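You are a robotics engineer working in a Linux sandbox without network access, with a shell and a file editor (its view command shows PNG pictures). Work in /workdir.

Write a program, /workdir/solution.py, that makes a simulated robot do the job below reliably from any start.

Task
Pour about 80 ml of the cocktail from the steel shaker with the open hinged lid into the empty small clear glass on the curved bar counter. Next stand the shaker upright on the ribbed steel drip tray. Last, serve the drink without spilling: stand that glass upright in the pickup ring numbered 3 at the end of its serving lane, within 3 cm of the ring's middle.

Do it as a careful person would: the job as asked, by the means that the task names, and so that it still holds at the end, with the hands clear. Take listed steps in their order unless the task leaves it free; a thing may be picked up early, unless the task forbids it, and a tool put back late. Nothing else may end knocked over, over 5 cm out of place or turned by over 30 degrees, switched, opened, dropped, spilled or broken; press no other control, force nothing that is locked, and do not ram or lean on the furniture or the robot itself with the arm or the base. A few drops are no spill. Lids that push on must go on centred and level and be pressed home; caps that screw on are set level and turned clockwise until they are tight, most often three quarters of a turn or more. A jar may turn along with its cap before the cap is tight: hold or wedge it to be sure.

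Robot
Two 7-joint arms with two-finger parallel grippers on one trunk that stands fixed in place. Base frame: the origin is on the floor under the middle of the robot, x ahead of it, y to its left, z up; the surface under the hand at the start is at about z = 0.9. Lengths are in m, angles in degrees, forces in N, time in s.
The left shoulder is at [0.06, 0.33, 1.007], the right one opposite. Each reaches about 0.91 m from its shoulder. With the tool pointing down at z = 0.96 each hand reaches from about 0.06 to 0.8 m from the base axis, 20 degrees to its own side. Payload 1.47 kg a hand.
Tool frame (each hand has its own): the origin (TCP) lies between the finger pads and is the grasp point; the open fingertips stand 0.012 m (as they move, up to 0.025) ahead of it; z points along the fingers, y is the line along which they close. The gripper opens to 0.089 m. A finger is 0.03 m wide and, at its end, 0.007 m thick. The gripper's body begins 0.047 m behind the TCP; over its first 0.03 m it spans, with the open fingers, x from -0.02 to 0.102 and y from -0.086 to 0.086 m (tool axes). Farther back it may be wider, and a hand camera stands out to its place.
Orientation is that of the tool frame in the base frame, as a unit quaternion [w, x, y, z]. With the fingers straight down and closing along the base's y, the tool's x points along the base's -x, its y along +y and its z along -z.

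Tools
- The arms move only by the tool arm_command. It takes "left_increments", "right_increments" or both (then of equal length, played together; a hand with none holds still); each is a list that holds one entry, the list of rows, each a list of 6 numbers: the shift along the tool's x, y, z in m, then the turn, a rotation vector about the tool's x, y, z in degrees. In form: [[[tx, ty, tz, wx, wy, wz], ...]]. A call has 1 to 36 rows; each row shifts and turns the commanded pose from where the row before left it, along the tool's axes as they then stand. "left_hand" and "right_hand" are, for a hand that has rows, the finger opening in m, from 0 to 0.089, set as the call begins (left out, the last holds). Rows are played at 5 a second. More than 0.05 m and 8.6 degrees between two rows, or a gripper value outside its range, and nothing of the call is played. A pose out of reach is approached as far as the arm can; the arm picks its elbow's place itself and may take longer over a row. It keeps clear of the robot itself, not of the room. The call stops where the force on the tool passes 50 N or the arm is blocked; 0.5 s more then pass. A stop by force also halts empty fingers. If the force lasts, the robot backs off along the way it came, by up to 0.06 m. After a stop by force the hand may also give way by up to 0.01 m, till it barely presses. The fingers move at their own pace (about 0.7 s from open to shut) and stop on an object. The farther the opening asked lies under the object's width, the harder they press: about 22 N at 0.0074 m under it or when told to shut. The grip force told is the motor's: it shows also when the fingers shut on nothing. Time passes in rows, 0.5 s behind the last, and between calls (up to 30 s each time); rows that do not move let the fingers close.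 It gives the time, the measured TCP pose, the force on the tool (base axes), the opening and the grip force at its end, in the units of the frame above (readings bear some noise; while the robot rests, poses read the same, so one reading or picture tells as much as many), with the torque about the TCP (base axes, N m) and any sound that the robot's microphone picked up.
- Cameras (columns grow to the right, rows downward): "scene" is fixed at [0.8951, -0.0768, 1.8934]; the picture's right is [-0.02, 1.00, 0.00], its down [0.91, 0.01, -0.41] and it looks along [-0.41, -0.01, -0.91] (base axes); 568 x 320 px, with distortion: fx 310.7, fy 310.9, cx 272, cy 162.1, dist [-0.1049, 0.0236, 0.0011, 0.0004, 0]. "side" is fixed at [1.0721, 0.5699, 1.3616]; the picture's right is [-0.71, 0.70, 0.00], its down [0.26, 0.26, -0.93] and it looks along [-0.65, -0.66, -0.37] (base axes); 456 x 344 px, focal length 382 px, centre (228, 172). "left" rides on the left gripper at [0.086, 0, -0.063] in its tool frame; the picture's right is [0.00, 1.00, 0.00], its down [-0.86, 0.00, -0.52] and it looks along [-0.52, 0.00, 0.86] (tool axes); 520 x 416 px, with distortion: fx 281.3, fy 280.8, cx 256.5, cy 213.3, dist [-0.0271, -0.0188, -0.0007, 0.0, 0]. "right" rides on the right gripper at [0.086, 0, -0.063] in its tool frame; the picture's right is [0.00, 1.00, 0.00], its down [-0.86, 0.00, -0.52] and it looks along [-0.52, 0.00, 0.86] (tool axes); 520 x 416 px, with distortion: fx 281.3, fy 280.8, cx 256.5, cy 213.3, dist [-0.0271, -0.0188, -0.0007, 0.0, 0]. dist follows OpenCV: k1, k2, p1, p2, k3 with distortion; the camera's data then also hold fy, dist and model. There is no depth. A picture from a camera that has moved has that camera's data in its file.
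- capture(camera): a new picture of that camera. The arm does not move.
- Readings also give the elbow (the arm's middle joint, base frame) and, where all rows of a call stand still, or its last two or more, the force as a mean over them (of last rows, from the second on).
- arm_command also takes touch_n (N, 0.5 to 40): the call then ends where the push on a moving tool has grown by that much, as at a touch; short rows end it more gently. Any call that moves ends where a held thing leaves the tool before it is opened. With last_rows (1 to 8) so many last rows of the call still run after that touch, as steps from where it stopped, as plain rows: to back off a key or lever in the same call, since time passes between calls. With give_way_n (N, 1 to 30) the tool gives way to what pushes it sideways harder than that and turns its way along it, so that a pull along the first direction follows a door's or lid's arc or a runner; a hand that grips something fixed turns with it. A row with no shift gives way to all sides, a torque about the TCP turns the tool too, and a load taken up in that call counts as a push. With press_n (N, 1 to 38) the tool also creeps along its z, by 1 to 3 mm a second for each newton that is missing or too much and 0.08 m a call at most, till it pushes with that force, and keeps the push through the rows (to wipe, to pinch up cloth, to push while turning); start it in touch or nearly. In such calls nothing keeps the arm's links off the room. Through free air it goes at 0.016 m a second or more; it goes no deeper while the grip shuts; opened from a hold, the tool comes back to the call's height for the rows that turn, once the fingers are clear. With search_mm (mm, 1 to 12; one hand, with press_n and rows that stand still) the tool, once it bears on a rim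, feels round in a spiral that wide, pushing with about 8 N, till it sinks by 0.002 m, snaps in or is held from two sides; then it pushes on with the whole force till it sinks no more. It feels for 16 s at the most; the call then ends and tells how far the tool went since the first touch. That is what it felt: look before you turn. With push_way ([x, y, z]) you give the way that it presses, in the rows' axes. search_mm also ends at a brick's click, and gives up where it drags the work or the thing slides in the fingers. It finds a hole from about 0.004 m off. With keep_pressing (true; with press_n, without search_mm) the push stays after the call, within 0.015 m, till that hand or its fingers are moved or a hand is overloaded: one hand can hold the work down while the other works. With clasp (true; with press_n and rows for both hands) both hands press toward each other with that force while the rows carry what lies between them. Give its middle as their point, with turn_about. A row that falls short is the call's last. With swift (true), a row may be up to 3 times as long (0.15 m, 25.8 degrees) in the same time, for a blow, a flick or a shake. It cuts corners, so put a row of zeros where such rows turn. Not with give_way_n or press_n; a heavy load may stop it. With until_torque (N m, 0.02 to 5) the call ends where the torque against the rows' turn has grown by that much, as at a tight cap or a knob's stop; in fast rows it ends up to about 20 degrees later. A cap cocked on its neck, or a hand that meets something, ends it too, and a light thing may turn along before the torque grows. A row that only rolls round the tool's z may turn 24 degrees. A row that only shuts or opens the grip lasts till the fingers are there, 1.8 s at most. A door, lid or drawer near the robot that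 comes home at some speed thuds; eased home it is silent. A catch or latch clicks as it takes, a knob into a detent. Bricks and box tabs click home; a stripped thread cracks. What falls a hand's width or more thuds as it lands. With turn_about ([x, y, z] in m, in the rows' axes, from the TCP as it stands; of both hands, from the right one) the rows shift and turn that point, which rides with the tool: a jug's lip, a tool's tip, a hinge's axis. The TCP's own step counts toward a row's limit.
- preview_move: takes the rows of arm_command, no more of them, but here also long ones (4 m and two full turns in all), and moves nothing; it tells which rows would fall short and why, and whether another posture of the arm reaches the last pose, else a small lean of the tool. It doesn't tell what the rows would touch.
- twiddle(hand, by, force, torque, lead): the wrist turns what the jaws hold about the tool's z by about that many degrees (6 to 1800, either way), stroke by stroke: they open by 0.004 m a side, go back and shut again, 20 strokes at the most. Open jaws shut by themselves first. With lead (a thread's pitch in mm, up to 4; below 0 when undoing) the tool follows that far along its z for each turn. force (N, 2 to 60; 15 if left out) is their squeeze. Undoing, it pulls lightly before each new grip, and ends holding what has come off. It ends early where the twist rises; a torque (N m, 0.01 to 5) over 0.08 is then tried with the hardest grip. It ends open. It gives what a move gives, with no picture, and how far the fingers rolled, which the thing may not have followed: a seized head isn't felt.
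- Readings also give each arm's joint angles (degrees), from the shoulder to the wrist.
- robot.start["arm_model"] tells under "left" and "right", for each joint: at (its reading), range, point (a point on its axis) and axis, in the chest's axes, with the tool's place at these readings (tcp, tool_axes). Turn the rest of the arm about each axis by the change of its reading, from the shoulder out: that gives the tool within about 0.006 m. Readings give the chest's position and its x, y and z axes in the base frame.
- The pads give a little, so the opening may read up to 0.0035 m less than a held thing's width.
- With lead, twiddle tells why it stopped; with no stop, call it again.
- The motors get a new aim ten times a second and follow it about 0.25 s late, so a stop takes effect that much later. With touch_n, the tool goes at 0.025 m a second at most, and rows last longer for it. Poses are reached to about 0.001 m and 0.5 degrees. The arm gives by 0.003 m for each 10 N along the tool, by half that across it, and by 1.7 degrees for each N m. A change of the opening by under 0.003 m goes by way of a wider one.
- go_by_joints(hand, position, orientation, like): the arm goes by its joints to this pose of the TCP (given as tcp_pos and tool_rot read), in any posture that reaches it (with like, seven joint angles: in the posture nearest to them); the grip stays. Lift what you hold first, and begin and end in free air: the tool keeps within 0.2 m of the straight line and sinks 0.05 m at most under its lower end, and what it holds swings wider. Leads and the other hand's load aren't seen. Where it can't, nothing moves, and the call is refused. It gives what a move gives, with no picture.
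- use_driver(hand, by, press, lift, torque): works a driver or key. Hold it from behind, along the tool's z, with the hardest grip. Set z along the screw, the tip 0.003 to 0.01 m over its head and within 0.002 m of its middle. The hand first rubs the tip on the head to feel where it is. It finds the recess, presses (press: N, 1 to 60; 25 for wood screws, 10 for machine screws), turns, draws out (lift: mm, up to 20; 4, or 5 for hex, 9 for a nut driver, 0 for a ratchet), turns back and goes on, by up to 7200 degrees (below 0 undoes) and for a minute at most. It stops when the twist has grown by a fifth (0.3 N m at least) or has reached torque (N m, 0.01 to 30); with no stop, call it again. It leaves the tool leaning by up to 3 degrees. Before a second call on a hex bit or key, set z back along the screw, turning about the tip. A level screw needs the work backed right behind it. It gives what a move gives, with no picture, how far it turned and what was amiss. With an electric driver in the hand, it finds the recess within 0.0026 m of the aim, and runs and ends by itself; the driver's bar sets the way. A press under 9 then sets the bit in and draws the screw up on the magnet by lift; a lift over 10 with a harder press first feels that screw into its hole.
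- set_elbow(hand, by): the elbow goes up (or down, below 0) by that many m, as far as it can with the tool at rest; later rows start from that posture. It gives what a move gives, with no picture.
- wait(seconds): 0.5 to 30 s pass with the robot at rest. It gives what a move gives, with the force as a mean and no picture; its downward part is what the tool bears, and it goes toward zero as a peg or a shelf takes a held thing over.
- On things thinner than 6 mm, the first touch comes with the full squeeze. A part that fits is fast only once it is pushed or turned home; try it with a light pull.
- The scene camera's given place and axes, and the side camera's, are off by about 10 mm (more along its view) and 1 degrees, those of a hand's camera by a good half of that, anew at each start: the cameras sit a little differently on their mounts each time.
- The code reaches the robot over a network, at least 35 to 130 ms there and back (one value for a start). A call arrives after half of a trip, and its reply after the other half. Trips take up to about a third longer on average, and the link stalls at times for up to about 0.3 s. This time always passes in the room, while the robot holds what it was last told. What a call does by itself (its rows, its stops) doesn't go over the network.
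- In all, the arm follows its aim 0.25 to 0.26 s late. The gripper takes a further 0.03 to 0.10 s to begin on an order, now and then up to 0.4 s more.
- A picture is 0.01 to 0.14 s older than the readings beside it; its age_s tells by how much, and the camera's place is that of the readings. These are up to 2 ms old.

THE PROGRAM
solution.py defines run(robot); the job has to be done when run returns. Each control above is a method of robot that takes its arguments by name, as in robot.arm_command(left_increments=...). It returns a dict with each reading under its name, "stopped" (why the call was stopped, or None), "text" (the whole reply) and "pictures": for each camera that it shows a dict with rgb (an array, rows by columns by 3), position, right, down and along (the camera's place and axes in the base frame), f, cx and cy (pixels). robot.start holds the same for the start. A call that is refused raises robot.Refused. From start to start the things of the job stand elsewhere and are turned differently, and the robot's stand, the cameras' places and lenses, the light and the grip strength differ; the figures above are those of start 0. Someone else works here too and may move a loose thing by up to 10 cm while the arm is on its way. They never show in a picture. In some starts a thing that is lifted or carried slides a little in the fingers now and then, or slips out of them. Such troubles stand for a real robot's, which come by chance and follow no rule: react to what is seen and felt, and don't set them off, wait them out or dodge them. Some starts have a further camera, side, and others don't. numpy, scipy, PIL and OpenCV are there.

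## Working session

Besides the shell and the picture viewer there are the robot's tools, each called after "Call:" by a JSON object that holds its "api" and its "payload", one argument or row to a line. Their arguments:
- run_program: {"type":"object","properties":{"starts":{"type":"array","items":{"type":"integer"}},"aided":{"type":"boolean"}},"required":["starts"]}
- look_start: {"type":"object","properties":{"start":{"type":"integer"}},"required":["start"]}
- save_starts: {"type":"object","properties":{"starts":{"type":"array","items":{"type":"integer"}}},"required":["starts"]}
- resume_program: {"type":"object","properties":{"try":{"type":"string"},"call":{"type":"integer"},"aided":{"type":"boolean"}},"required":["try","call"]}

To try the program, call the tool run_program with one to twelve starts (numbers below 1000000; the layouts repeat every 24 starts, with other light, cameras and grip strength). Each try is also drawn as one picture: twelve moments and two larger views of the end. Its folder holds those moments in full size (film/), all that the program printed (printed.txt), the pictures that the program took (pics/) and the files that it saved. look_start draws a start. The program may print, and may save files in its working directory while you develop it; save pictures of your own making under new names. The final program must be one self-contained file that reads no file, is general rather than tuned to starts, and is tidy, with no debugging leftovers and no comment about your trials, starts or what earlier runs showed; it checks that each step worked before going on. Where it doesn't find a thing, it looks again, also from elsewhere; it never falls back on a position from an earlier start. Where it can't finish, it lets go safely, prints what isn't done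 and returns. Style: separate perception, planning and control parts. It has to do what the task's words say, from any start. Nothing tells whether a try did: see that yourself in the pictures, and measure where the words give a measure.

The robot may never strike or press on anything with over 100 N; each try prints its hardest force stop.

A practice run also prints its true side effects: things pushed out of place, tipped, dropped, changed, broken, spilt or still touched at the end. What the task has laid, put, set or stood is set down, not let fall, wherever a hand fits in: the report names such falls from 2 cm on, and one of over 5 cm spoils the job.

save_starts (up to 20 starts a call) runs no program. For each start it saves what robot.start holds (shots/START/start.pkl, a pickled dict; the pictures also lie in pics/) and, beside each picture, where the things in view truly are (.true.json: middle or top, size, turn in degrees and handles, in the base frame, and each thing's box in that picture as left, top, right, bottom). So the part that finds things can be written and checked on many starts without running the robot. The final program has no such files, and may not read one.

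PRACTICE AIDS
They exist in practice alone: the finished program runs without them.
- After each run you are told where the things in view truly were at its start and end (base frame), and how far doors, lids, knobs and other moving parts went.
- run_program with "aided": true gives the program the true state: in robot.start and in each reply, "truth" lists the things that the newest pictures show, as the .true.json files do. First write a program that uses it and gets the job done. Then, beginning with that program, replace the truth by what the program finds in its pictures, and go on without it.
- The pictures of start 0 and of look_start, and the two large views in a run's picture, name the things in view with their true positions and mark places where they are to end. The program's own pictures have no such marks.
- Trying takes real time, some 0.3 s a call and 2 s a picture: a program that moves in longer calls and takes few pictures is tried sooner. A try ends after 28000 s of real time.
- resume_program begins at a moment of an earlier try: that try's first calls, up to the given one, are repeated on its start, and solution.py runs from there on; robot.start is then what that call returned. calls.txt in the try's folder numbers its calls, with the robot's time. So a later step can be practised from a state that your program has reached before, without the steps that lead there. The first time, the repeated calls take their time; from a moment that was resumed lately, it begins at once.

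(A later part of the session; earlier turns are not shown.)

```bash
cd /workdir && cat src/d_plan.py
```

```text
# ======================================================================================
# Planning: candidate ways are played through on the arm model, and the roomiest is taken
# ======================================================================================

LEAST_MARGIN = 0.006            # a way with less room than this is not taken
ENOUGH_MARGIN = 0.014
GOOD_MARGIN = 0.02
AMPLE_MARGIN = 0.03
TALLEST_Z = 1.165               # the top of the shaker's open lid
STANDOFF = 0.08                 # the open hand comes down this far before a thing
HOVER_Z = 1.23
CARRY_HEIGHT = 0.022
LIFTED_Z = COUNTER_Z + TRAY_HEIGHT / 2 + CARRY_HEIGHT
MOST_TILT = 88.0
# The pouring lip, by tilt: how far it stays short of the glass's middle, and its height.
LIP_TILTS = (0.0, 15.0, 30.0, 45.0, 60.0, 75.0, MOST_TILT)
LIP_SHORT = (0.100, 0.082, 0.062, 0.038, 0.019, 0.013, 0.013)
LIP_HEIGHT = (0.197, 0.190, 0.178, 0.159, 0.135, 0.112, 0.105)


@dataclass(frozen=True)
class Room:
    """What the arms have to keep clear of. A thing in a hand is None here."""
    shaker: np.ndarray = None
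    glass: np.ndarray = None
    tray: np.ndarray = None
    other_arm: np.ndarray = None    # balls (x, y, z, radius) of the other arm and its load
    unseen_z: float = COUNTER_Z     # up to this height the counter may bear things not yet seen

    def without(self, vessel):
        return replace(self, **{vessel.name: None})

    def having(self, vessel, pose):
        return replace(self, **{vessel.name: pose})


@dataclass(frozen=True)
class Route:
    """A way for one arm: its first and last posture, its legs by name, its least margin."""
    arm: Arm
    first: np.ndarray
    last: np.ndarray
    grip: np.ndarray = None         # the held thing's pose in the tool frame
    margin: float = 1.0
    cost: float = 0.0
    legs: dict = field(default_factory=dict)
    pour: "Pour" = None

    @property
    def merit(self):
        return min(self.margin, AMPLE_MARGIN) - self.cost


@dataclass(frozen=True)
class Pour:
    """Tipping the shaker sideways over a glass, about its lip."""
    glass: np.ndarray
    toward: float                   # azimuth to which it tips
    turn: float                     # azimuth of its hinge while it is upright

    def shaker_pose(self, tilt):
        ahead = heading(self.toward)
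        tipping = Rotation.from_rotvec(np.cross(UP, ahead) * np.radians(tilt)).as_matrix()
        lip = (self.glass[:3, 3] - ahead * np.interp(tilt, LIP_TILTS, LIP_SHORT)
               + UP * np.interp(tilt, LIP_TILTS, LIP_HEIGHT))
        foot = lip - tipping @ (ahead * SHAKER.rim_radius + UP * SHAKER.height)
        return make_pose(foot, tipping @ about_z(np.radians(self.turn)))


def gap_to_cylinder(points, pose, radius, low, high):
    local = (points - pose[:3, 3]) @ pose[:3, :3]
    out = np.hypot(local[..., 0], local[..., 1]) - radius
    over = np.maximum(local[..., 2] - high, low - local[..., 2])
    return np.hypot(np.maximum(out, 0), np.maximum(over, 0)) + np.minimum(np.maximum(out, over), 0)


def gap_to_lid(points, shaker):
    lid = shaker @ LID
    gap = gap_to_cylinder(points, lid, LID_RADIUS, -0.003, 0.003)
    for knob in transform(lid, [(-0.049, 0, 0), (0.05, 0, 0)]):
        gap = np.minimum(gap, np.linalg.norm(points - knob, axis=-1) - 0.012)
    return gap


def vessel_balls(vessel):
    """Balls (x, y, z, radius) that cover a vessel, in its own frame."""
    radii = np.linspace(vessel.foot_radius, vessel.rim_radius, 4) + 0.003
    balls = [(0, 0, z, r) for z, r in zip(np.linspace(0.015, vessel.height - 0.012, 4), radii)]
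    if vessel is SHAKER:
        balls.append((*LID[:3, 3], LID_RADIUS + 0.008))
    return np.array(balls)


def body_balls(arm, q, vessel=None, grip=None):
    """Centres and radii of the balls of an arm and what it holds."""
    centres, radii = arm.balls(q), BALL_RADII
    if vessel is not None:
        load = vessel_balls(vessel)
        centres = np.concatenate([centres, transform(arm.pose(q) @ grip, load[:, :3])], -2)
        radii = np.r_[radii, load[:, 3]]
    return centres, radii


def room_margin(arm, q, room, load=None, grip=None, near=None):
    """The least free room at each posture. near is a vessel that the jaws or the load may come to."""
    centres, radii = body_balls(arm, q, load, grip)
    own = len(BALL_RADII)
    links, hand = centres[..., :own, :], centres[..., own - HAND_BALLS:, :]
    gaps = [links[..., 2] - COUNTER_Z - radii[:own],
            np.maximum(links[..., 2] - room.unseen_z, 0.3 - links[..., 0]) - radii[:own],
            np.hypot(centres[..., 0], centres[..., 1]) - 0.05 - radii,
            np.hypot(*np.moveaxis(hand[..., :2] - arm.shoulder[:2], -1, 0)) - 0.08 - radii[own - HAND_BALLS:],
            0.002 * np.degrees(np.minimum(q - JOINT_LOW, JOINT_HIGH - q))]
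    if room.tray is not None:
        gaps.append(gap_to_cylinder(links, room.tray, 0.12, -TRAY_HEIGHT, 0.0) - radii[:own])
    for vessel in (SHAKER, GLASS):
        pose = getattr(room, vessel.name)
        if pose is not None:
            gap = gap_to_cylinder(centres, pose, vessel.rim_radius, 0.0, vessel.height) - radii
            gaps.append(gap[..., :own if load else own - JAW_BALLS] + 0.008 if vessel is near else gap)
    if room.shaker is not None:
        gaps.append(gap_to_lid(centres, room.shaker) - radii + 0.006 * (near is SHAKER))
    if room.other_arm is not None:
        theirs = room.other_arm[:, :3]
        square = (centres ** 2).sum(-1)[..., None] - 2 * centres @ theirs.T + (theirs ** 2).sum(-1)
        gaps.append((np.sqrt(np.maximum(square, 0)) - room.other_arm[:, 3]).min(-1) - radii - 0.025)
    return np.min([gap.min(-1) for gap in gaps], 0)


def postures_along(arm, first, keys):
    """The postures and misses of an arm that follows key poses (n, keys, 4, 4) from the postures."""
    keys = np.concatenate([arm.pose(first)[:, None], keys], 1)
    poses = []
    for a, b in zip(keys.swapaxes(0, 1)[:-1], keys.swapaxes(0, 1)[1:]):
        steps = max(1, int(np.ceil(span(a, b, 0.025, 6.0).max())))
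        poses.append(blend(a[:, None], b[:, None], np.tile(np.arange(1, steps + 1) / steps, (len(a), 1))))
    return arm.follow(first, np.concatenate(poses, 1))


def play_through(arm, first, keys, room, **load):
    """The last postures and the least margins along key poses; wild swings and misses count as tight."""
    q, miss = postures_along(arm, first, keys)
    jump = np.degrees(np.abs(np.diff(np.concatenate([first[:, None], q], 1), axis=1)).max(2))
    margin = np.minimum(room_margin(arm, q, room, **load), np.minimum(0.003 * (25 - jump), 0.06 - 10 * miss))
    return q[:, -1], margin.min(1)


def extend(name, options, room, load=None, near=None):
    """Lengthen routes of one arm by a leg each. options are (route, key poses); the fit ones remain."""
    if not options:
        return []
    routes = [route for route, _ in options]
    grip = np.array([route.grip for route in routes])[:, None] if load else None
    last, margin = play_through(routes[0].arm, np.array([route.last for route in routes]),
                                np.array([keys for _, keys in options]), room, load=load, grip=grip, near=near)
    return [replace(route, last=q, margin=min(route.margin, m), legs={**route.legs, name: keys})
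            for (route, keys), q, m in zip(options, last, margin) if m > LEAST_MARGIN]


def best(routes, count):
    """The best routes, without those that end much like a better one."""
    kept = []
    for route in sorted(routes, key=lambda r: -r.merit):
        if all(np.abs(route.last - k.last).max() > 0.2 or np.abs(route.grip - k.grip).max() > 0.2 for k in kept):
            kept.append(route)
            if len(kept) == count:
                break
    return kept


def grasp_pose(vessel, pose, yaw):
    return make_pose(pose[:3, 3] + UP * vessel.grip_height - heading(yaw) * vessel.grip_short,
                     tool_axes(yaw, vessel.grip_pitch))


def yaw_of(tool):
    return azimuth_of(np.cross(UP, tool[:3, 1]))


def standoff(vessel, pose, yaw):
    """How far before a vessel the open hand comes down or goes up: farther where the lid leans its way."""
    return STANDOFF + 0.06 * max(-pose[:3, 0] @ heading(yaw), 0.0) * (vessel is SHAKER)


def way_out(tool, vessel, pose):
    """Key poses from a grasp back and up to free air."""
    back = shifted(tool, -standoff(vessel, pose, yaw_of(tool)) * heading(yaw_of(tool)))
    return [back, shifted(back, UP * (HOVER_Z - back[2, 3]))]


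def within_reach(arm, place):
    return 0.25 < distance(place, arm.shoulder) < 0.91


def plan_pick(arm, vessel, room, shunned, count=16):
    """Routes that begin in free air, in a posture of their own choice, and end at a grasp."""
    pose = getattr(room, vessel.name)
    if not within_reach(arm, pose[:3, 3]):
        return []
    outward, options = azimuth_of(pose[:3, 3] - arm.shoulder), []
    for aside in np.r_[-90:-30:10, -30:31:6, 40:91:10]:
        tool = grasp_pose(vessel, pose, outward + aside)
        out = way_out(tool, vessel, pose)
        if any(span(out[1], hover, 0.02, 11.0) < 1 for hover in shunned):
            continue
        for q in arm.postures(tool, np.arange(-105, 106, 15)):
            cost = 2e-5 * abs(aside) + 4e-5 * np.degrees(abs(q[2]) + 0.5 * abs(q[4]))
            if room_margin(arm, q, room, near=vessel) > LEAST_MARGIN:
                options.append((Route(arm, q, q, np.linalg.inv(tool) @ pose, cost=cost), out))
    backward = extend("out", options, room, near=vessel)
    return best([replace(r, first=r.last, last=r.first, legs={}) for r in backward], count)


def plan_pick_from(arm, q, vessel, room):
    """Routes to a grasp from above the thing. A swing round it on the way down changes the posture."""
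    pose, yaw, options = getattr(room, vessel.name), yaw_of(arm.pose(q)), []
    for aside, swing in product((-12, -6, 0, 6, 12), (-30, -15, 0, 15, 30)):
        tool = grasp_pose(vessel, pose, yaw + aside)
        above = way_out(grasp_pose(vessel, pose, yaw + aside + swing), vessel, pose)[1]
        route = Route(arm, q, q, np.linalg.inv(tool) @ pose, cost=1e-4 * (abs(aside) + abs(swing)))
        options.append((route, [above, way_out(tool, vessel, pose)[0], tool]))
    return best(extend("in", options, room, near=vessel), 12)


def carry_options(route, goal):
    """Ways to bring a held thing low over the counter to a tool pose: straight, or round a bend."""
    start = route.arm.pose(route.last)
    foot = (start @ route.grip)[2, 3]
    lifted = shifted(start, UP * max(LIFTED_Z - foot, 0.0))
    middle = blend(lifted, goal, np.array(0.5))
    across = heading(azimuth_of(goal[:3, 3] - start[:3, 3]) + 90.0)
    options = [(replace(route, cost=route.cost + 0.02 * abs(bend)), [lifted, shifted(middle, across * bend), goal, goal])
               for bend in (0.0, -0.1, 0.1, -0.2, 0.2)]
    high = [shifted(pose, UP * 0.085) for pose in (lifted, goal)]
    return options + [(replace(route, cost=route.cost + 0.012), [lifted, *high, goal])]


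def turned_for(route, place, aside):
    """The held thing's turn at a place when the hand points that far aside of straight out."""
    tool = route.arm.pose(route.last)
    yaw = azimuth_of(np.asarray(place[:2]) - route.arm.shoulder[:2]) + aside
    return yaw, azimuth_of((tool @ route.grip)[:3, 0]) + yaw - yaw_of(tool)


def asides_at(arm, place):
    reach = distance(place, arm.shoulder)
    return np.linspace(-1, 1, 5) * np.interp(reach, [0.4, 0.6, 0.8, 0.9], [75, 50, 32, 12])


def reachable(arm, tool):
    return len(arm.postures(tool, np.arange(-150, 151, 30))) > 0


def plan_place(routes, vessel, goals, room, count=4):
    """Go on from holding a thing to standing it at one of the goals (x, y, z) and leaving it."""
    options, room = [], room.without(vessel)
    for route in routes:
        for rank, goal in enumerate(goals):
            if not within_reach(route.arm, goal):
                continue
            for aside in asides_at(route.arm, goal):
                turn = turned_for(route, goal, aside)[1]
                tool = standing(goal, turn, goal[2] + CARRY_HEIGHT) @ np.linalg.inv(route.grip)
                if reachable(route.arm, tool):
                    cost = route.cost + 2e-5 * abs(aside) + 0.004 * min(rank, 1)
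                    options += carry_options(replace(route, cost=cost), tool)
    carried = best(extend("carry", options, room, load=vessel), 40)
    lowered = extend("lower", [(r, [shifted(r.legs["carry"][-1], -UP * CARRY_HEIGHT)]) for r in carried],
                     room, load=vessel)
    leaving = [(r, way_out(r.legs["lower"][0], vessel, r.legs["lower"][0] @ r.grip)) for r in lowered]
    return best(extend("leave", leaving, room), count)


def plan_pour(routes, room, count=6):
    """Go on from holding the shaker to pouring, over a side away from the lid, and back upright."""
    options, room, place = [], room.without(SHAKER), room.glass[:3, 3]
    for route in routes:
        for aside in asides_at(route.arm, place):
            yaw, turn = turned_for(route, place, aside)
            for side in (-90.0, 90.0):
                from_hinge = abs(wrapped(yaw + side - turn))
                pour = Pour(room.glass, yaw + side, turn)
                ends = [pour.shaker_pose(tilt) @ np.linalg.inv(route.grip) for tilt in (0.0, MOST_TILT)]
                if from_hinge > 80.0 and all(reachable(route.arm, tool) for tool in ends):
                    options += carry_options(replace(route, pour=pour, cost=route.cost + 2e-5 * abs(aside)), ends[0])
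    ready = best(extend("bring", options, room, load=SHAKER), 60)
    there_and_back = LIP_TILTS[1:] + LIP_TILTS[-2::-1]
    tipping = [(r, [r.pour.shaker_pose(tilt) @ np.linalg.inv(r.grip) for tilt in there_and_back]) for r in ready]
    return best(extend("tip", tipping, room, load=SHAKER, near=GLASS), count)


def ball_list(arm, q, vessel=None, grip=None):
    """Balls (x, y, z, radius) of an arm and its load, over all the given postures."""
    centres, radii = body_balls(arm, q, vessel, grip)
    return np.concatenate([centres, np.broadcast_to(radii[:, None], centres.shape[:-1] + (1,))], -1).reshape(-1, 4)


PLAIN_BOWS = np.radians([(swing, lift, 0, fold, 0, wrist, 0) for lift, fold, swing, wrist
                         in product((0, -14, -30), (0, 25, -20), (0, 25, -25), (0, -30, 30))])


def random_bows(seed):
    return np.radians(np.random.default_rng(seed).normal(0.0, 28.0, (400, 7)))


def plan_transit(arm, q, goal, room, bows):
    """Postures, a short way apart, that lead an empty hand to the goal by one of the bows; None if none is free."""
    share = np.linspace(0, 1, 61)[:, None]
    ways = q + (goal - q) * share + bows[:, None] * np.sin(np.pi * share)
    margins = room_margin(arm, ways, room)
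    wanted = np.minimum(margins[:, :1] + 0.3 * share.T, 0.05)
    shortfall = np.maximum(wanted - margins, 0.0)
    choice = int(np.argmin(shortfall.max(1) + shortfall.mean(1) + 0.006 * np.abs(bows).sum(1)))
    if margins[choice].min() < min(LEAST_MARGIN, margins[choice, 0] - 0.003):
        return None
    way, poses = ways[choice], arm.pose(ways[choice])
    strides = np.maximum(np.abs(np.diff(way, axis=0)).max(1) / np.radians(32), span(poses[:-1], poses[1:], 0.3, 40.0))
    length = np.r_[0.0, np.cumsum(strides)]
    marks = np.linspace(0, length[-1], int(np.ceil(length[-1])) + 1)[1:]
    return np.array([np.interp(marks, length, angles) for angles in way.T]).T


def easy_posture(arm, tool):
    options = arm.postures(tool, range(-60, 61, 15))
    options = options[room_margin(arm, options, Room()) > GOOD_MARGIN] if len(options) else options
    return min(options, key=lambda q: np.abs(q[[0, 2, 4, 6]]).sum(), default=None)


def parked(arm):
    return easy_posture(arm, make_pose([0.42, 0.62 * arm.side, 1.3], tool_axes(25.0 * arm.side, 35.0)))


def view_pose(target, yaw, down, reach):
    """The tool pose at which the hand's camera looks at the target from that far."""
    axes = tool_axes(yaw, down + 6.0 - CAMERA_TILT)
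    eye = target - reach * (heading(yaw) * np.cos(np.radians(down)) - UP * np.sin(np.radians(down)))
    return make_pose(eye - axes @ CAMERA_PLACE, axes)


def hidden_share(eye, points, balls):
    """The share of the points that the balls hide from the eye."""
    rays, offsets = points - eye, balls[:, :3] - eye
    along = np.clip(rays @ offsets.T / (rays ** 2).sum(1)[:, None], 0.0, 1.0)
    gaps = np.linalg.norm(along[..., None] * rays[:, None] - offsets, axis=-1) - balls[:, 3]
    return float((gaps.min(1) < 0).mean())


def plan_looks(arm, q, points, room, screens):
    """Postures at different places, best first, from which a hand sees the points past the screening balls."""
    target, options, eyes = points.mean(0), [], []
    outward = azimuth_of(target - arm.shoulder)
    for aside, down, reach in product(range(-90, 91, 22), (35, 48, 61), (0.26, 0.34, 0.44, 0.56)):
        tool = view_pose(target, outward + aside, down, reach)
        eye = transform(tool, [CAMERA_PLACE])[0]
        if tool[2, 3] > 1.06:
            cost = hidden_share(eye, points, screens) + reach + 0.004 * abs(down - 48)
            for posture in arm.postures(tool, (-80, -50, -15, 15, 50, 80)):
                effort = np.abs(posture - q).max() + 0.5 * np.abs(posture[[2, 4]]).sum()
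                options.append((cost + 0.05 * effort, posture, eye))
    for _, posture, eye in sorted(options, key=lambda option: option[0]):
        if all(np.linalg.norm(eye - e) > 0.1 for e in eyes) and room_margin(arm, posture, room) > AMPLE_MARGIN:
            eyes.append(eye)
            yield posture


def outline_points(thing, pose):
    ring = np.array([heading(a) for a in range(0, 360, 60)])
    if thing is TRAY:
        return transform(pose, ring * 0.08)
    return transform(pose, np.vstack([ring * thing.foot_radius, ring * thing.rim_radius + UP * thing.height]))


def tray_overlap(room, place):
    """How far a place lies inside the tray's edge; below zero outside of it."""
    return float(np.min(np.array(TRAY_SIZE) / 2 - np.abs(transform(np.linalg.inv(room.tray), [place])[0, :2])))


def tray_goals(tray):
    """Where the shaker may stand on the tray, the middle first."""
    offsets = [(0, 0), (0.025, 0.015), (0.025, -0.015), (-0.025, 0.015), (-0.025, -0.015)]
    return transform(tray, [(x, y, 0.0) for x, y in offsets])


def is_free(spot, room, rings, vessel, elbow_room):
    """Whether a vessel may stand there for a while: off the tray and the rings, away from the other."""
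    neighbour = room.glass if vessel is SHAKER else room.shaker
    return (tray_overlap(room, spot) < -elbow_room / 2 and distance(spot, neighbour[:3, 3]) > elbow_room
            and all(distance(spot, ring) > 0.09 for ring in rings))


def free_spots(room, rings, vessel, near):
    spots = [np.array([x, y, COUNTER_Z]) for x in np.arange(0.56, 0.81, 0.06) for y in np.arange(-0.24, 0.37, 0.06)]
    return sorted((spot for spot in spots if is_free(spot, room, rings, vessel, 0.16)),
                  key=lambda spot: distance(spot, near))


@dataclass(frozen=True)
class Step:
    """Pick a vessel up, pour from it if so told, and stand it at one of the goals."""
    vessel: Vessel
    route: Route
    goals: np.ndarray
    pours: bool = False

    @property
    def to_tray(self):
        return self.goals[0][2] > COUNTER_Z + TRAY_HEIGHT / 2

    def outcome(self, room):
        return room.having(self.vessel, self.route.legs["lower"][0] @ self.route.grip)


def continue_step(routes, vessel, goals, room, pours):
    """Go on from a grasp to the end of the step."""
    if pours:
        routes = plan_pour(routes, room)
    found = plan_place(routes, vessel, goals[:1], room)
    if len(goals) > 1 and not (found and found[0].margin > GOOD_MARGIN):
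        found = plan_place(routes, vessel, goals, room)
    return found


class Planner:
    """Chooses arms and steps. Where one step can't do it, a vessel is first stood elsewhere."""

    def __init__(self, rings, ring):
        self.rings, self.ring, self.picks, self.shunned = rings, ring, {}, []

    def shun(self, step):
        """Don't try this way to the vessel again."""
        self.shunned.append(step.route.arm.pose(step.route.first))
        self.picks.clear()

    def step(self, room, vessel, goals, pours=False):
        routes = []
        for arm in ARMS.values():
            if within_reach(arm, goals[0]) and (not pours or within_reach(arm, room.glass[:3, 3])):
                key = (arm.name, vessel.name, room.shaker.tobytes(), room.glass.tobytes())
                if key not in self.picks:
                    self.picks[key] = plan_pick(arm, vessel, room, self.shunned)
                routes += continue_step(self.picks[key], vessel, goals, room, pours)
        return [Step(vessel, max(routes, key=lambda r: r.merit), goals, pours)] if routes else []

    def with_detour(self, room, direct, detours):
        """The direct steps if they are roomy, else the best of a few with a detour before them."""
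        def chains():
            yield direct(room)
            for vessel, near in detours:
                for spot in free_spots(room, self.rings, vessel, near)[:10]:
                    first = self.step(room, vessel, spot[None])
                    rest = first and direct(first[0].outcome(room))
                    yield rest and first + rest

        def margin(chain):
            return min(step.route.margin for step in chain) - 0.004 * len(chain)

        found = []
        for chain in filter(None, chains()):
            found.append(chain)
            if min(step.route.margin for step in chain) > ENOUGH_MARGIN or len(found) == 4:
                break
        return max(found, key=margin, default=[])

    def serve_at_once(self, room):
        return self.step(room, GLASS, self.ring[None])

    def pour_at_once(self, room):
        if distance(room.glass[:3, 3], self.ring) < 0.06:
            return []
        pour = self.step(room, SHAKER, tray_goals(room.tray), pours=True)
        serve = pour and self.serve_at_once(pour[0].outcome(room))
        return serve and pour + serve

    def pouring(self, room):
        return self.with_detour(room, self.pour_at_once, [(GLASS, (0.68, 0.04)), (SHAKER, (0.62, 0.25))])

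    def stowing(self, room):
        return self.with_detour(room, lambda room: self.step(room, SHAKER, tray_goals(room.tray)),
                                [(SHAKER, (0.62, 0.0))])

    def serving(self, room):
        return self.with_detour(room, self.serve_at_once, [(GLASS, (0.68, 0.04))])
```

```bash
cd /workdir && cat src/e_ctl.py
```

```text
# ======================================================================================
# Control
# ======================================================================================

# Paces: the most shift and turn in a row.
BRISK = (0.045, 8.0)
STEADY = (0.025, 5.0)
GENTLE = (0.012, 2.5)
BASE_SECONDS = 45.0             # the full shaker is weighed this long
MOST_ROWS = 36
STILL_ROW = [0.0] * 6


def paced(poses, pace):
    """Cut a path into calls. Each is a stack of poses, one a row, that starts and ends softly."""
    length = np.r_[0.0, np.cumsum(span(poses[:-1], poses[1:], *pace))]
    calls = max(1, int(np.ceil(length[-1] / (MOST_ROWS - 5))))
    part = length[-1] / calls
    rows = np.arange(1, int(np.ceil(part)) + 5)
    progress = np.cumsum(np.minimum(4, np.minimum(rows, rows[::-1])))
    for call in range(calls):
        at = part * (call + progress / progress[-1])
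        k = np.clip(np.searchsorted(length, at) - 1, 0, len(poses) - 2)
        yield blend(poses[k], poses[k + 1], (at - length[k]) / np.maximum(length[k + 1] - length[k], 1e-9))


def increments(start, poses):
    before = np.concatenate([start[None], poses[:-1]])
    shifts = np.einsum("nji,nj->ni", before[:, :3, :3], poses[:, :3, 3] - before[:, :3, 3])
    return np.hstack([shifts, np.degrees(turn_between(before, poses))]).tolist()


class Link:
    """Calls to the robot, and its latest readings."""

    def __init__(self, robot):
        self.robot, self.readings = robot, robot.start

    def call(self, name, **arguments):
        try:
            reply = getattr(self.robot, name)(**arguments)
        except self.robot.Refused as refusal:
            raise NoWay(f"{name} was refused: {refusal}") from refusal
        if "left_tcp_pos" in reply:
            self.readings = reply
        return reply


class Hand:
    """Moves one arm, and knows what it holds."""

    def __init__(self, link, arm):
        self.link, self.arm, self.name = link, arm, arm.name
        self.load = self.grip = None

    def reading(self, key):
        return self.link.readings[f"{self.name}_{key}"]

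    @property
    def posture(self):
        return np.radians(self.reading("joint angles"))

    @property
    def pose(self):
        rotation = Rotation.from_quat(np.roll(self.reading("tool_rot"), -1))
        return make_pose(self.reading("tcp_pos"), rotation.as_matrix())

    @property
    def balls(self):
        return ball_list(self.arm, self.posture, self.load, self.grip)

    @property
    def holds(self):
        return self.load is not None and abs(self.reading("grip_width") - self.load.grip_width) < 0.012

    def play(self, rows, **options):
        return self.link.call("arm_command", **{f"{self.name}_increments": [rows]}, **options)["stopped"]

    def move(self, keys, pace, start=None, **options):
        """Go through key poses. With start, go by their steps from that pose, not from the measured one."""
        aim = self.pose if start is None else start
        for poses in paced(np.array([aim, *keys]), pace):
            self.check(self.play(increments(aim, poses), **options), poses[-1])
            aim = poses[-1]

    def check(self, stopped, aim):
        if self.load is not None and not self.holds:
            raise Setback(f"the {self.load.name} slipped from the {self.name} hand")
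        if stopped or span(self.pose, aim, 0.012, 4.0) > 1:
            raise Setback(f"the {self.name} hand did not arrive: {stopped or 'it fell short'}")

    def set_fingers(self, width):
        self.play([STILL_ROW] * 5, **{f"{self.name}_hand": width})

    def grasp(self, vessel, grip):
        self.set_fingers(0.0)
        self.load, self.grip = vessel, grip
        if not self.holds:
            raise Setback(f"the {self.name} hand did not get the {vessel.name}")

    def let_go(self):
        self.load = self.grip = None
        self.set_fingers(OPEN_WIDTH)

    def lower_to_touch(self, gap):
        """Lower the load over a gap and a little more, slowly at the end; tells whether it touched."""
        steps = np.r_[np.full(int(np.clip((gap - 0.005) / 0.004, 0, 20)), 0.004), np.full(14, 0.0015)]
        start = self.pose
        poses = np.array([shifted(start, -UP * depth) for depth in np.cumsum(steps)])
        return bool(self.play(increments(start, poses), touch_n=2.5))

    def weigh(self, seconds):
        """The mean weight of the load, in ml of drink."""
        calls = int(np.ceil(seconds / 30))
        forces = [self.link.call("wait", seconds=seconds / calls)[f"{self.name}_mean force"] for _ in range(calls)]
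        self.check(None, self.pose)
        return -np.mean(forces, 0)[2] / NEWTON_PER_ML

    def go_through(self, postures):
        """Go by the joints, until the arm takes quite another posture; tells whether the robot went along."""
        for q in postures:
            pose = self.arm.pose(q)
            orientation = np.roll(Rotation.from_matrix(pose[:3, :3]).as_quat(), 1)
            try:
                reply = self.link.call("go_by_joints", hand=self.name, position=pose[:3, 3].tolist(),
                                       orientation=orientation.tolist(), like=np.degrees(q).tolist())
            except NoWay:
                return False
            self.check(reply["stopped"], pose)
            if np.abs(self.posture - q).max() > np.radians(28):
                break
        return True


class PourGauge:
    """A Kalman filter for what has left the shaker, from its tilts and its weights (all in ml)."""

    def __init__(self, weight, seconds):
        self.state = np.array([weight, 0.0])        # the weight before pouring, and what is poured
        self.spread = np.diag([self.noise(seconds), 0.0])
        self.capacity = weight - EMPTY_SHAKER_ML

    @staticmethod
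    def noise(seconds):
        return (0.5 / NEWTON_PER_ML) ** 2 / (10 * seconds)

    @property
    def poured(self):
        return self.state[1]

    def tilt_for(self, portion):
        """The tilt at which a further portion runs out. It is less sure until the drink has begun to run."""
        self.spread[1, 1] += (2.0 + 0.1 * portion if self.poured > 12.0 else 12.0) ** 2
        self.state[1] += portion
        self.capacity -= portion
        return float(np.interp(-self.capacity, -np.array(CAPACITY_ML), CAPACITY_TILTS))

    def note(self, weight, seconds):
        reads = np.array([1.0, -1.0])
        gain = self.spread @ reads / (reads @ self.spread @ reads + self.noise(seconds))
        self.state += gain * (weight - reads @ self.state)
        self.spread -= np.outer(gain, reads @ self.spread)


class Pourer:
    """Tips the held shaker over the glass, a portion at a time."""

    def __init__(self, hand, pour):
        self.hand, self.pour, self.tilt = hand, pour, 0.0

    def tool_at(self, tilt):
        return self.pour.shaker_pose(tilt) @ np.linalg.inv(self.hand.grip)

    def tip_to(self, tilt):
        start = self.tool_at(self.tilt) if self.tilt else None
        tilts, self.tilt = np.linspace(self.tilt, tilt, int(abs(tilt - self.tilt) / 3) + 2), tilt
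        self.hand.move([self.tool_at(t) for t in tilts], GENTLE, start)

    def nod_to(self, tilt):
        """Dip a little past the tilt and come back to it, so that even a small portion gets running."""
        start, poses = self.tool_at(self.tilt), np.array([self.tool_at(tilt + dip) for dip in (1.0, 2.5, 1.0, 0.0)])
        self.tilt = tilt
        self.hand.check(self.hand.play(increments(start, poses)), poses[-1])

    def portions(self, gauge, wanted):
        """Pour, and yield the amount so far after each portion."""
        while wanted - gauge.poured > 5.0 and self.tilt < MOST_TILT - 3.0:
            left = wanted - gauge.poured
            tilt = min(gauge.tilt_for(left if left < 26.0 else 0.52 * left), MOST_TILT - 2.5)
            if tilt - self.tilt > 2.0:
                self.tip_to(tilt - 1.0)
            self.nod_to(tilt)
            yield gauge.poured
            self.hand.weigh(6.0)
            seconds = 12.0 if left < 26.0 else 22.0
            gauge.note(self.hand.weigh(seconds), seconds)
            yield gauge.poured
```

```bash
cd /workdir && cat src/f_job.py; cat dev_aided.py dev_rec.py build.py
```

```text
# ======================================================================================
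# The job
# ======================================================================================

MOVED = 0.02                    # a thing this far from where it was seen has been moved
FEEL_N = 3.0                    # a touch of this force stops a hand that nears a thing
MOST_ATTEMPTS = 8
# Views over the counter: the target's x and y, yaw and downward angle; mirrored for the right hand.
SURVEY = [(0.77, 0.30, 3.0, 60.0), (0.77, 0.02, -25.0, 60.0), (0.56, 0.02, -38.0, 68.0)]
SURVEY_AGAIN = [(0.9, 0.45, 15.0, 58.0), (0.9, 0.14, -10.0, 60.0), (0.66, 0.16, -20.0, 75.0), (0.56, 0.36, 10.0, 80.0)]


class Job:
    def __init__(self, robot):
        self.link = Link(robot)
        self.hands = {name: Hand(self.link, arm) for name, arm in ARMS.items()}
        self.sight = Sight()
        self.room = Room(unseen_z=TALLEST_Z)
        self.planner = None
        self.poured = 0.0

    # ---- the steps in their order ----

    def do(self):
        self.survey([self.view_of(*item) for item in self.link.readings["pictures"].items()])
        self.achieve(Planner.pouring, self.drink_is_poured)
        self.achieve(Planner.stowing, self.shaker_is_on_tray)
        self.achieve(Planner.serving, self.glass_is_in_ring)

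    def achieve(self, plan, done):
        for _ in range(MOST_ATTEMPTS):
            if done():
                return
            steps = plan(self.planner, self.room)
            if not steps:
                raise Trouble("neither arm has a way to do the next step")
            try:
                self.perform(steps[0])
            except Setback as setback:
                print(f"Setback: {setback}.")
                self.recover(steps[0], setback)
        if not done():
            raise Trouble("a step failed time after time")

    def drink_is_poured(self):
        return self.poured > DRINK_ML - 12.0

    def shaker_is_on_tray(self):
        return self.room.shaker is not None and tray_overlap(self.room, self.room.shaker[:3, 3]) > SHAKER.foot_radius + 0.005

    def glass_is_in_ring(self):
        return self.room.glass is not None and distance(self.room.glass[:3, 3], self.planner.ring) < 0.018

    def undone(self):
        checks = {"pouring the drink": self.drink_is_poured, "standing the shaker on the tray": self.shaker_is_on_tray,
                  f"serving the glass in ring {RING_NUMBER}": self.glass_is_in_ring}
        return [step for step, done in checks.items() if not done()]

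    # ---- moving an empty hand ----

    def partner(self, hand):
        return self.hands[other(hand.arm).name]

    def room_of(self, hand):
        room = replace(self.room, other_arm=self.partner(hand).balls)
        for holder in self.hands.values():
            room = room.without(holder.load) if holder.load else room
        return room

    def try_transit(self, hand, goal):
        def arrived():
            return span(hand.pose, hand.arm.pose(goal), 0.015, 4.0) < 1

        if arrived() and np.abs(hand.posture - goal).max() < 0.3:
            return True
        failures = 0
        for _ in range(8):
            bows = random_bows(failures) if failures else PLAIN_BOWS
            way = plan_transit(hand.arm, hand.posture, goal, self.room_of(hand), bows)
            failures += way is None or not hand.go_through(way)
            if arrived() or failures > 2:
                break
        return arrived()

    def transit(self, hand, goal):
        by_way_of = easy_posture(hand.arm, make_pose([0.48, 0.33 * hand.arm.side, 1.36], tool_axes(0.0, 35.0)))
        if not (self.try_transit(hand, goal) or self.try_transit(hand, by_way_of) and self.try_transit(hand, goal)):
            raise NoWay(f"the {hand.name} arm has no free way")

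    def park(self, hand):
        self.transit(hand, parked(hand.arm))

    # ---- looking ----

    def view(self, camera):
        return self.view_of(camera, self.link.call("capture", camera=camera)["pictures"][camera])

    def view_of(self, camera, picture):
        screens = [hand.balls for hand in self.hands.values() if hand.name != camera]
        return self.sight.view(camera, picture, np.vstack(screens))

    def look_over(self, places):
        """Pictures of the counter from both hands."""
        views = []
        for hand in self.hands.values():
            self.park(self.partner(hand))
            for x, y, yaw, down in places:
                target, reach = np.array([x, y * hand.arm.side, COUNTER_Z]), 0.46 / np.sin(np.radians(down))
                goal = easy_posture(hand.arm, view_pose(target, yaw * hand.arm.side, down, reach))
                if goal is not None and self.try_transit(hand, goal):
                    views.append(self.view(hand.name))
        return views

    def survey(self, views):
        self.room = Room(unseen_z=TALLEST_Z)
        for places in (SURVEY, SURVEY_AGAIN):
            views += self.look_over(places)
            found = self.sight.survey(views)
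            missing = [name for name, thing in found.items() if thing is None]
            if not missing:
                self.room = Room(found["shaker"], found["glass"], found["tray"])
                self.planner = Planner(found["rings"], found["ring"])
                return
        raise Trouble("not found: " + ", ".join(missing))

    def sight_of(self, thing, hand):
        """Look for a thing near where it stood, note where it is, and tell by how much that differs."""
        pose = self.sight.find(thing, [self.view(hand.name)], self.room_of(hand))
        if pose is None:
            raise Lost(thing.name)
        shift = distance(pose[:3, 3], getattr(self.room, thing.name)[:3, 3])
        self.room = self.room.having(thing, pose)
        return shift

    def watch(self, hand, thing, route, legs):
        """Look at a thing with the free hand, from out of the way of the other arm's coming legs."""
        worker = self.partner(hand)
        ways = [postures_along(worker.arm, worker.posture[None], np.array([sum((route.legs[n] for n in names), [])]))[0][0]
                for names in (legs[:1], legs)]
        screens = ball_list(worker.arm, np.array([worker.posture, ways[0][-1]]), worker.load, worker.grip)
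        swept = ball_list(worker.arm, np.vstack([worker.posture, ways[1][::2], ways[1][-1]]), worker.load, worker.grip)
        room = replace(self.room_of(hand), other_arm=swept)
        points = outline_points(thing, getattr(room, thing.name))
        for goal in islice(plan_looks(hand.arm, hand.posture, points, room, screens), 4):
            if self.try_transit(hand, goal) and room_margin(hand.arm, hand.posture, room) > LEAST_MARGIN:
                with suppress(Lost):
                    return self.sight_of(thing, hand)
        raise Lost(thing.name)

    def has_moved(self, thing, hand):
        """A further look, which the working arm may block."""
        with suppress(Lost):
            return self.sight_of(thing, hand) > MOVED
        return False

    # ---- one step: pick up, pour if so told, put down ----

    def perform(self, step):
        hand, vessel = self.hands[step.route.arm.name], step.vessel
        self.park(self.partner(hand))
        self.transit(hand, step.route.first)
        self.approach(hand, step)
        self.pick_up(hand, vessel)
        if step.pours:
            self.pour(hand, step)
        self.carry(hand, step)
        self.put_down(hand)
        self.sight_of(vessel, hand)

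    def plan_on(self, routes, step, room, pours):
        goals = tray_goals(self.room.tray) if step.to_tray else step.goals
        routes = continue_step(routes, step.vessel, goals, replace(room, other_arm=None), pours)
        if not routes:
            raise NoWay(f"the arm has no way on with the {step.vessel.name}")
        return routes[0]

    def plan_holding(self, hand, step, pours):
        return self.plan_on([Route(hand.arm, hand.posture, hand.posture, hand.grip)], step, self.room_of(hand), pours)

    def confirm(self, vessel, hand, leeway=MOVED):
        if self.sight_of(vessel, hand) > leeway:
            raise Setback(f"the {vessel.name} has been moved")

    def approach(self, hand, step):
        """Come down before the vessel and bring the open fingers round it, looking and feeling on the way."""
        vessel = step.vessel
        self.confirm(vessel, hand)
        room = self.room_of(hand)
        route = self.plan_on(plan_pick_from(hand.arm, hand.posture, vessel, room), step, room, step.pours)
        above, before, grasp = route.legs["in"]
        hand.move([above], STEADY)
        stages = int(np.ceil((above[2, 3] - before[2, 3]) / 0.058))
        for stage in range(1, stages + 1):
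            self.confirm(vessel, hand)
            hand.move([blend(above, before, np.array(stage / stages))], STEADY, touch_n=FEEL_N)
        ahead = heading(yaw_of(grasp))
        for back, leeway in ((0.045, MOVED), (0.0, 0.01)):
            self.confirm(vessel, hand, leeway)
            tool = grasp_pose(vessel, getattr(self.room, vessel.name), yaw_of(grasp))
            in_line = shifted(tool, ahead * ((hand.pose[:3, 3] - tool[:3, 3]) @ ahead))
            hand.move([in_line, shifted(tool, -back * ahead)], GENTLE, touch_n=FEEL_N)

    def pick_up(self, hand, vessel):
        pose = getattr(self.room, vessel.name)
        hand.grasp(vessel, np.linalg.inv(hand.pose) @ pose)
        hand.move([shifted(hand.pose, UP * (LIFTED_Z - pose[2, 3]))], GENTLE)
        self.check_grip(hand)

    def note_grip(self, hand):
        """See how the vessel sits in the fingers; tells whether it still sits well."""
        grip = self.sight.held(hand.load, self.view(hand.name), hand.pose, hand.grip)
        hand.grip = hand.grip if grip is None else grip
        proper = np.linalg.inv(grasp_pose(hand.load, np.eye(4), 0.0))
        lean = np.degrees(np.arccos(min(hand.grip[:3, 2] @ proper[:3, 2], 1.0)))
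        return lean < 9.0 and abs((hand.grip[:3, 3] - proper[:3, 3]) @ proper[:3, 2]) < 0.011

    def check_grip(self, hand):
        if not self.note_grip(hand):
            raise Setback(f"the {hand.load.name} has slid in the fingers")

    def pour(self, hand, step):
        watcher = self.partner(hand)
        for _ in range(4):
            if distance(self.room.glass[:3, 3], self.planner.ring) < 0.05:
                raise Setback("the empty glass stands in its ring")
            route = self.plan_holding(hand, step, pours=True)
            if self.watch(watcher, GLASS, route, ("bring", "tip")) > MOVED:
                continue
            hand.move(route.legs["bring"], STEADY)
            gauge = PourGauge(hand.weigh(BASE_SECONDS), BASE_SECONDS)
            self.check_grip(hand)
            if not self.has_moved(GLASS, watcher) and self.tip(hand, replace(route.pour, glass=self.room.glass), gauge):
                return
        raise Setback("the glass does not stay in its place")

    def tip(self, hand, pour, gauge):
        """Pour, unless the glass is moved in the last moment; the shaker comes back upright in any case."""
        pourer, before = Pourer(hand, pour), self.poured
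        try:
            pourer.tip_to(40.0)
            if self.has_moved(GLASS, self.partner(hand)):
                return False
            for amount in pourer.portions(gauge, DRINK_ML - before):
                self.poured = before + amount
        finally:
            pourer.tip_to(0.0)
        if not self.drink_is_poured():
            raise Trouble("the shaker gives no more")
        self.view(self.partner(hand).name)
        self.check_grip(hand)
        return True

    def carry(self, hand, step):
        watcher = self.partner(hand)
        for _ in range(4):
            route = self.plan_holding(hand, step, pours=False)
            if step.to_tray and self.watch(watcher, TRAY, route, ("carry", "lower", "leave")) > MOVED:
                continue
            hand.move(route.legs["carry"], STEADY)
            self.check_grip(hand)
            if not (step.to_tray and self.has_moved(TRAY, watcher)):
                return
        raise Setback("the tray does not stay in its place")

    def put_down(self, hand):
        """Lower the load until it stands, let go, and draw back."""
        vessel = hand.load
        if not any(hand.lower_to_touch((hand.pose @ hand.grip)[2, 3] - self.rest_of(hand)[2, 3]) for _ in range(3)):
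            raise Setback(f"the {vessel.name} met no surface")
        self.let_go(hand)
        self.draw_back(hand, vessel)

    def rest_of(self, hand):
        """Where the load would stand, right below where it is."""
        pose = hand.pose @ hand.grip
        on_tray = tray_overlap(self.room, pose[:3, 3]) > 0
        return standing(pose[:3, 3], azimuth_of(pose[:3, 0]), COUNTER_Z + TRAY_HEIGHT * on_tray)

    def let_go(self, hand):
        self.room = self.room.having(hand.load, self.rest_of(hand))
        hand.let_go()

    def draw_back(self, hand, vessel):
        """Take the open hand away from the vessel, and up."""
        tool = hand.pose
        ahead = heading(yaw_of(tool))
        pose = getattr(self.room, vessel.name)
        back = standoff(vessel, pose, yaw_of(tool)) - max((pose[:3, 3] - tool[:3, 3]) @ ahead - vessel.grip_short, 0.0)
        if back > 0.005 and tool[2, 3] < COUNTER_Z + vessel.grip_height + 0.045:
            hand.move([shifted(tool, -ahead * back)], GENTLE)
        hand.move([shifted(hand.pose, UP * (HOVER_Z - hand.pose[2, 3]))], STEADY)

    # ---- after a setback ----

    def recover(self, step, setback):
        """Get back to empty hands in free air and a known room."""
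        hand, vessel = self.hands[step.route.arm.name], step.vessel
        self.free_hand(hand, vessel)
        if isinstance(setback, NoWay):
            self.planner.shun(step)
        if not isinstance(setback, Lost) or setback.name == vessel.name:
            with suppress(Lost):
                self.sight_of(vessel, hand)
                return
        self.survey([self.view("scene")])

    def free_hand(self, hand, vessel):
        if hand.holds:
            place = self.rest_of(hand)[:3, 3]
            on_tray = vessel is SHAKER and self.drink_is_poured() and tray_overlap(self.room, place) > 0.04
            if not (on_tray or is_free(place, self.room, [], vessel, 0.1)):
                self.park(self.partner(hand))
                spots = free_spots(self.room, self.planner.rings, vessel, place)[:6]
                for route in plan_place([Route(hand.arm, hand.posture, hand.posture, hand.grip)], vessel, spots,
                                        self.room_of(hand), count=1):
                    hand.move(route.legs["carry"], STEADY)
            self.put_down(hand)
        elif hand.load is not None or hand.pose[2, 3] < HOVER_Z - 0.02:
            if hand.load is not None:
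                self.let_go(hand)
            self.draw_back(hand, vessel)


def run(robot):
    job = Job(robot)
    try:
        job.do()
    except (Trouble, Setback) as trouble:
        print(f"Stopped: {trouble}.")
    for hand in job.hands.values():
        job.park(hand)
    undone = job.undone()
    print("Not done: " + "; ".join(undone) + "." if undone else f"Done: {job.poured:.0f} ml served.")
class Sight:
    def view(s,camera,picture,screens): return picture
    def T(s,n):
        return TRUTH[n]
    def true(s,v):
        if v is SHAKER:
            t=s.T('steel shaker');return standing(t['centre'],t['yaw']+90,t['foot_top_z'][0])
        t=s.T('small glass');return standing(t['centre'],0,t['foot_top_z'][0])
    def survey(s,views):
        r=np.array(s.T('third pickup spot')['top'])
        return dict(shaker=s.true(SHAKER),glass=s.true(GLASS),tray=s.tray(0,0),ring=r,rings=[r+np.array([0,.3*k,0]) for k in(-1,0,1,2)])
    def find(s,v,views,room): return s.tray(0,0) if v is TRAY else s.true(v)
    def tray(s,views,room):
        t=s.T('steel drip tray');return standing(t.get('top',t.get('centre')),t['yaw']+90,.911)
    def held(s,v,view,tool,grip):
        t=s.T('steel shaker' if v is SHAKER else 'small glass');P=tool@grip
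        c=np.array(t['centre'],float);old=transform(P,[[0,0,v.height/2]])[0]
        return np.linalg.inv(tool)@shifted(P,c-old)
import pickle,time,traceback
np.set_printoptions(precision=3,suppress=True,linewidth=200)
TRUTH={}
class Rec:
    def __init__(s,robot):
        s._r=robot;s.start=robot.start;s.Refused=robot.Refused;s.log=[];s.last=robot.start;s.seen={};s.note('start',{},robot.start)
    def note(s,name,a,r):
        t=r.get('truth',[]);t=t['things'] if isinstance(t,dict) else t
        for x in t:
            if x['name']=='steel drip tray' and 'centre' in x and any(y['name']==x['name'] and 'top' in y for y in t): continue
            TRUTH[x['name']]=x
        if 'left_tcp_pos' in r: s.last=r
        f=traceback.extract_stack(limit=8)
        tag='>'.join(x.name for x in f if x.name not in('note','call','f','play','<genexpr>','run','do','achieve','_run','perform','view'))
        s.log.append(dict(name=name,args=a,reply={k:v for k,v in r.items() if k not in('text','arm_model')},tag=tag,state={k:v for k,v in s.last.items() if k not in('pictures','text','truth','arm_model')},truth=dict(TRUTH),job=JOBSTATE()))
        if name=='go_by_joints':
            e=np.array(r[a['hand']+'_joint angles'])-a['like']
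            if np.abs(e).max()>14: print('JOINTS off',len(s.log)-1,np.round(a['like']),e.round())
        if r.get('stopped') and 'lower_to' not in tag: print('STOP',len(s.log)-1,tag,r['stopped'])
    def __getattr__(s,name):
        def f(**a):
            r=getattr(s._r,name)(**a);s.note(name,a,r);return r
        return f
_JOB=[]
def JOBSTATE():
    if not _JOB: return None
    j=_JOB[0];return dict(shaker=j.room.shaker,glass=j.room.glass,tray=j.room.tray,ring=j.planner and j.planner.ring,loads={n:(h.load and h.load.name,h.grip) for n,h in j.hands.items()})
_init=Job.__init__
def _i(s,r): _init(s,r);_JOB[:]=[s]
Job.__init__=_i
_perform=Job.perform
def _p(s,step):
    print('t=%.0f call %d step'%(s.link.readings['time_s'],len(s.link.robot.log)),step.vessel.name,step.route.arm.name,'pours' if step.pours else '',step.goals[0],'m %.3f'%step.route.margin);return _perform(s,step)
Job.perform=_p
_note=PourGauge.note
def _n(s,w,t):
    a=s.poured;_note(s,w,t);print('  gauge w0 %.0f: expected %.0f, weighed %.0f -> %.0f'%(s.state[0],a,s.state[0]-w,s.poured))
PourGauge.note=_n
_run=run
def run(robot):
    TRUTH.clear();_JOB.clear();r=Rec(robot);t=time.time();c=time.process_time()
    try: _run(r)
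    except Exception: traceback.print_exc(file=__import__('sys').stdout)
    print('sim %.0f s, real %.0f s, cpu %.0f s, %d calls'%(r.last['time_s'],time.time()-t,time.process_time()-c,len(r.log)))
    pickle.dump(r.log,open('log.pkl','wb'))
import glob,sys
parts=sorted(glob.glob('/workdir/src/*.py'))+['/workdir/dev_%s.py'%a for a in sys.argv[1:]]
open('/workdir/solution.py','w').write(''.join(open(p).read() for p in parts).rstrip()+'\n')
```

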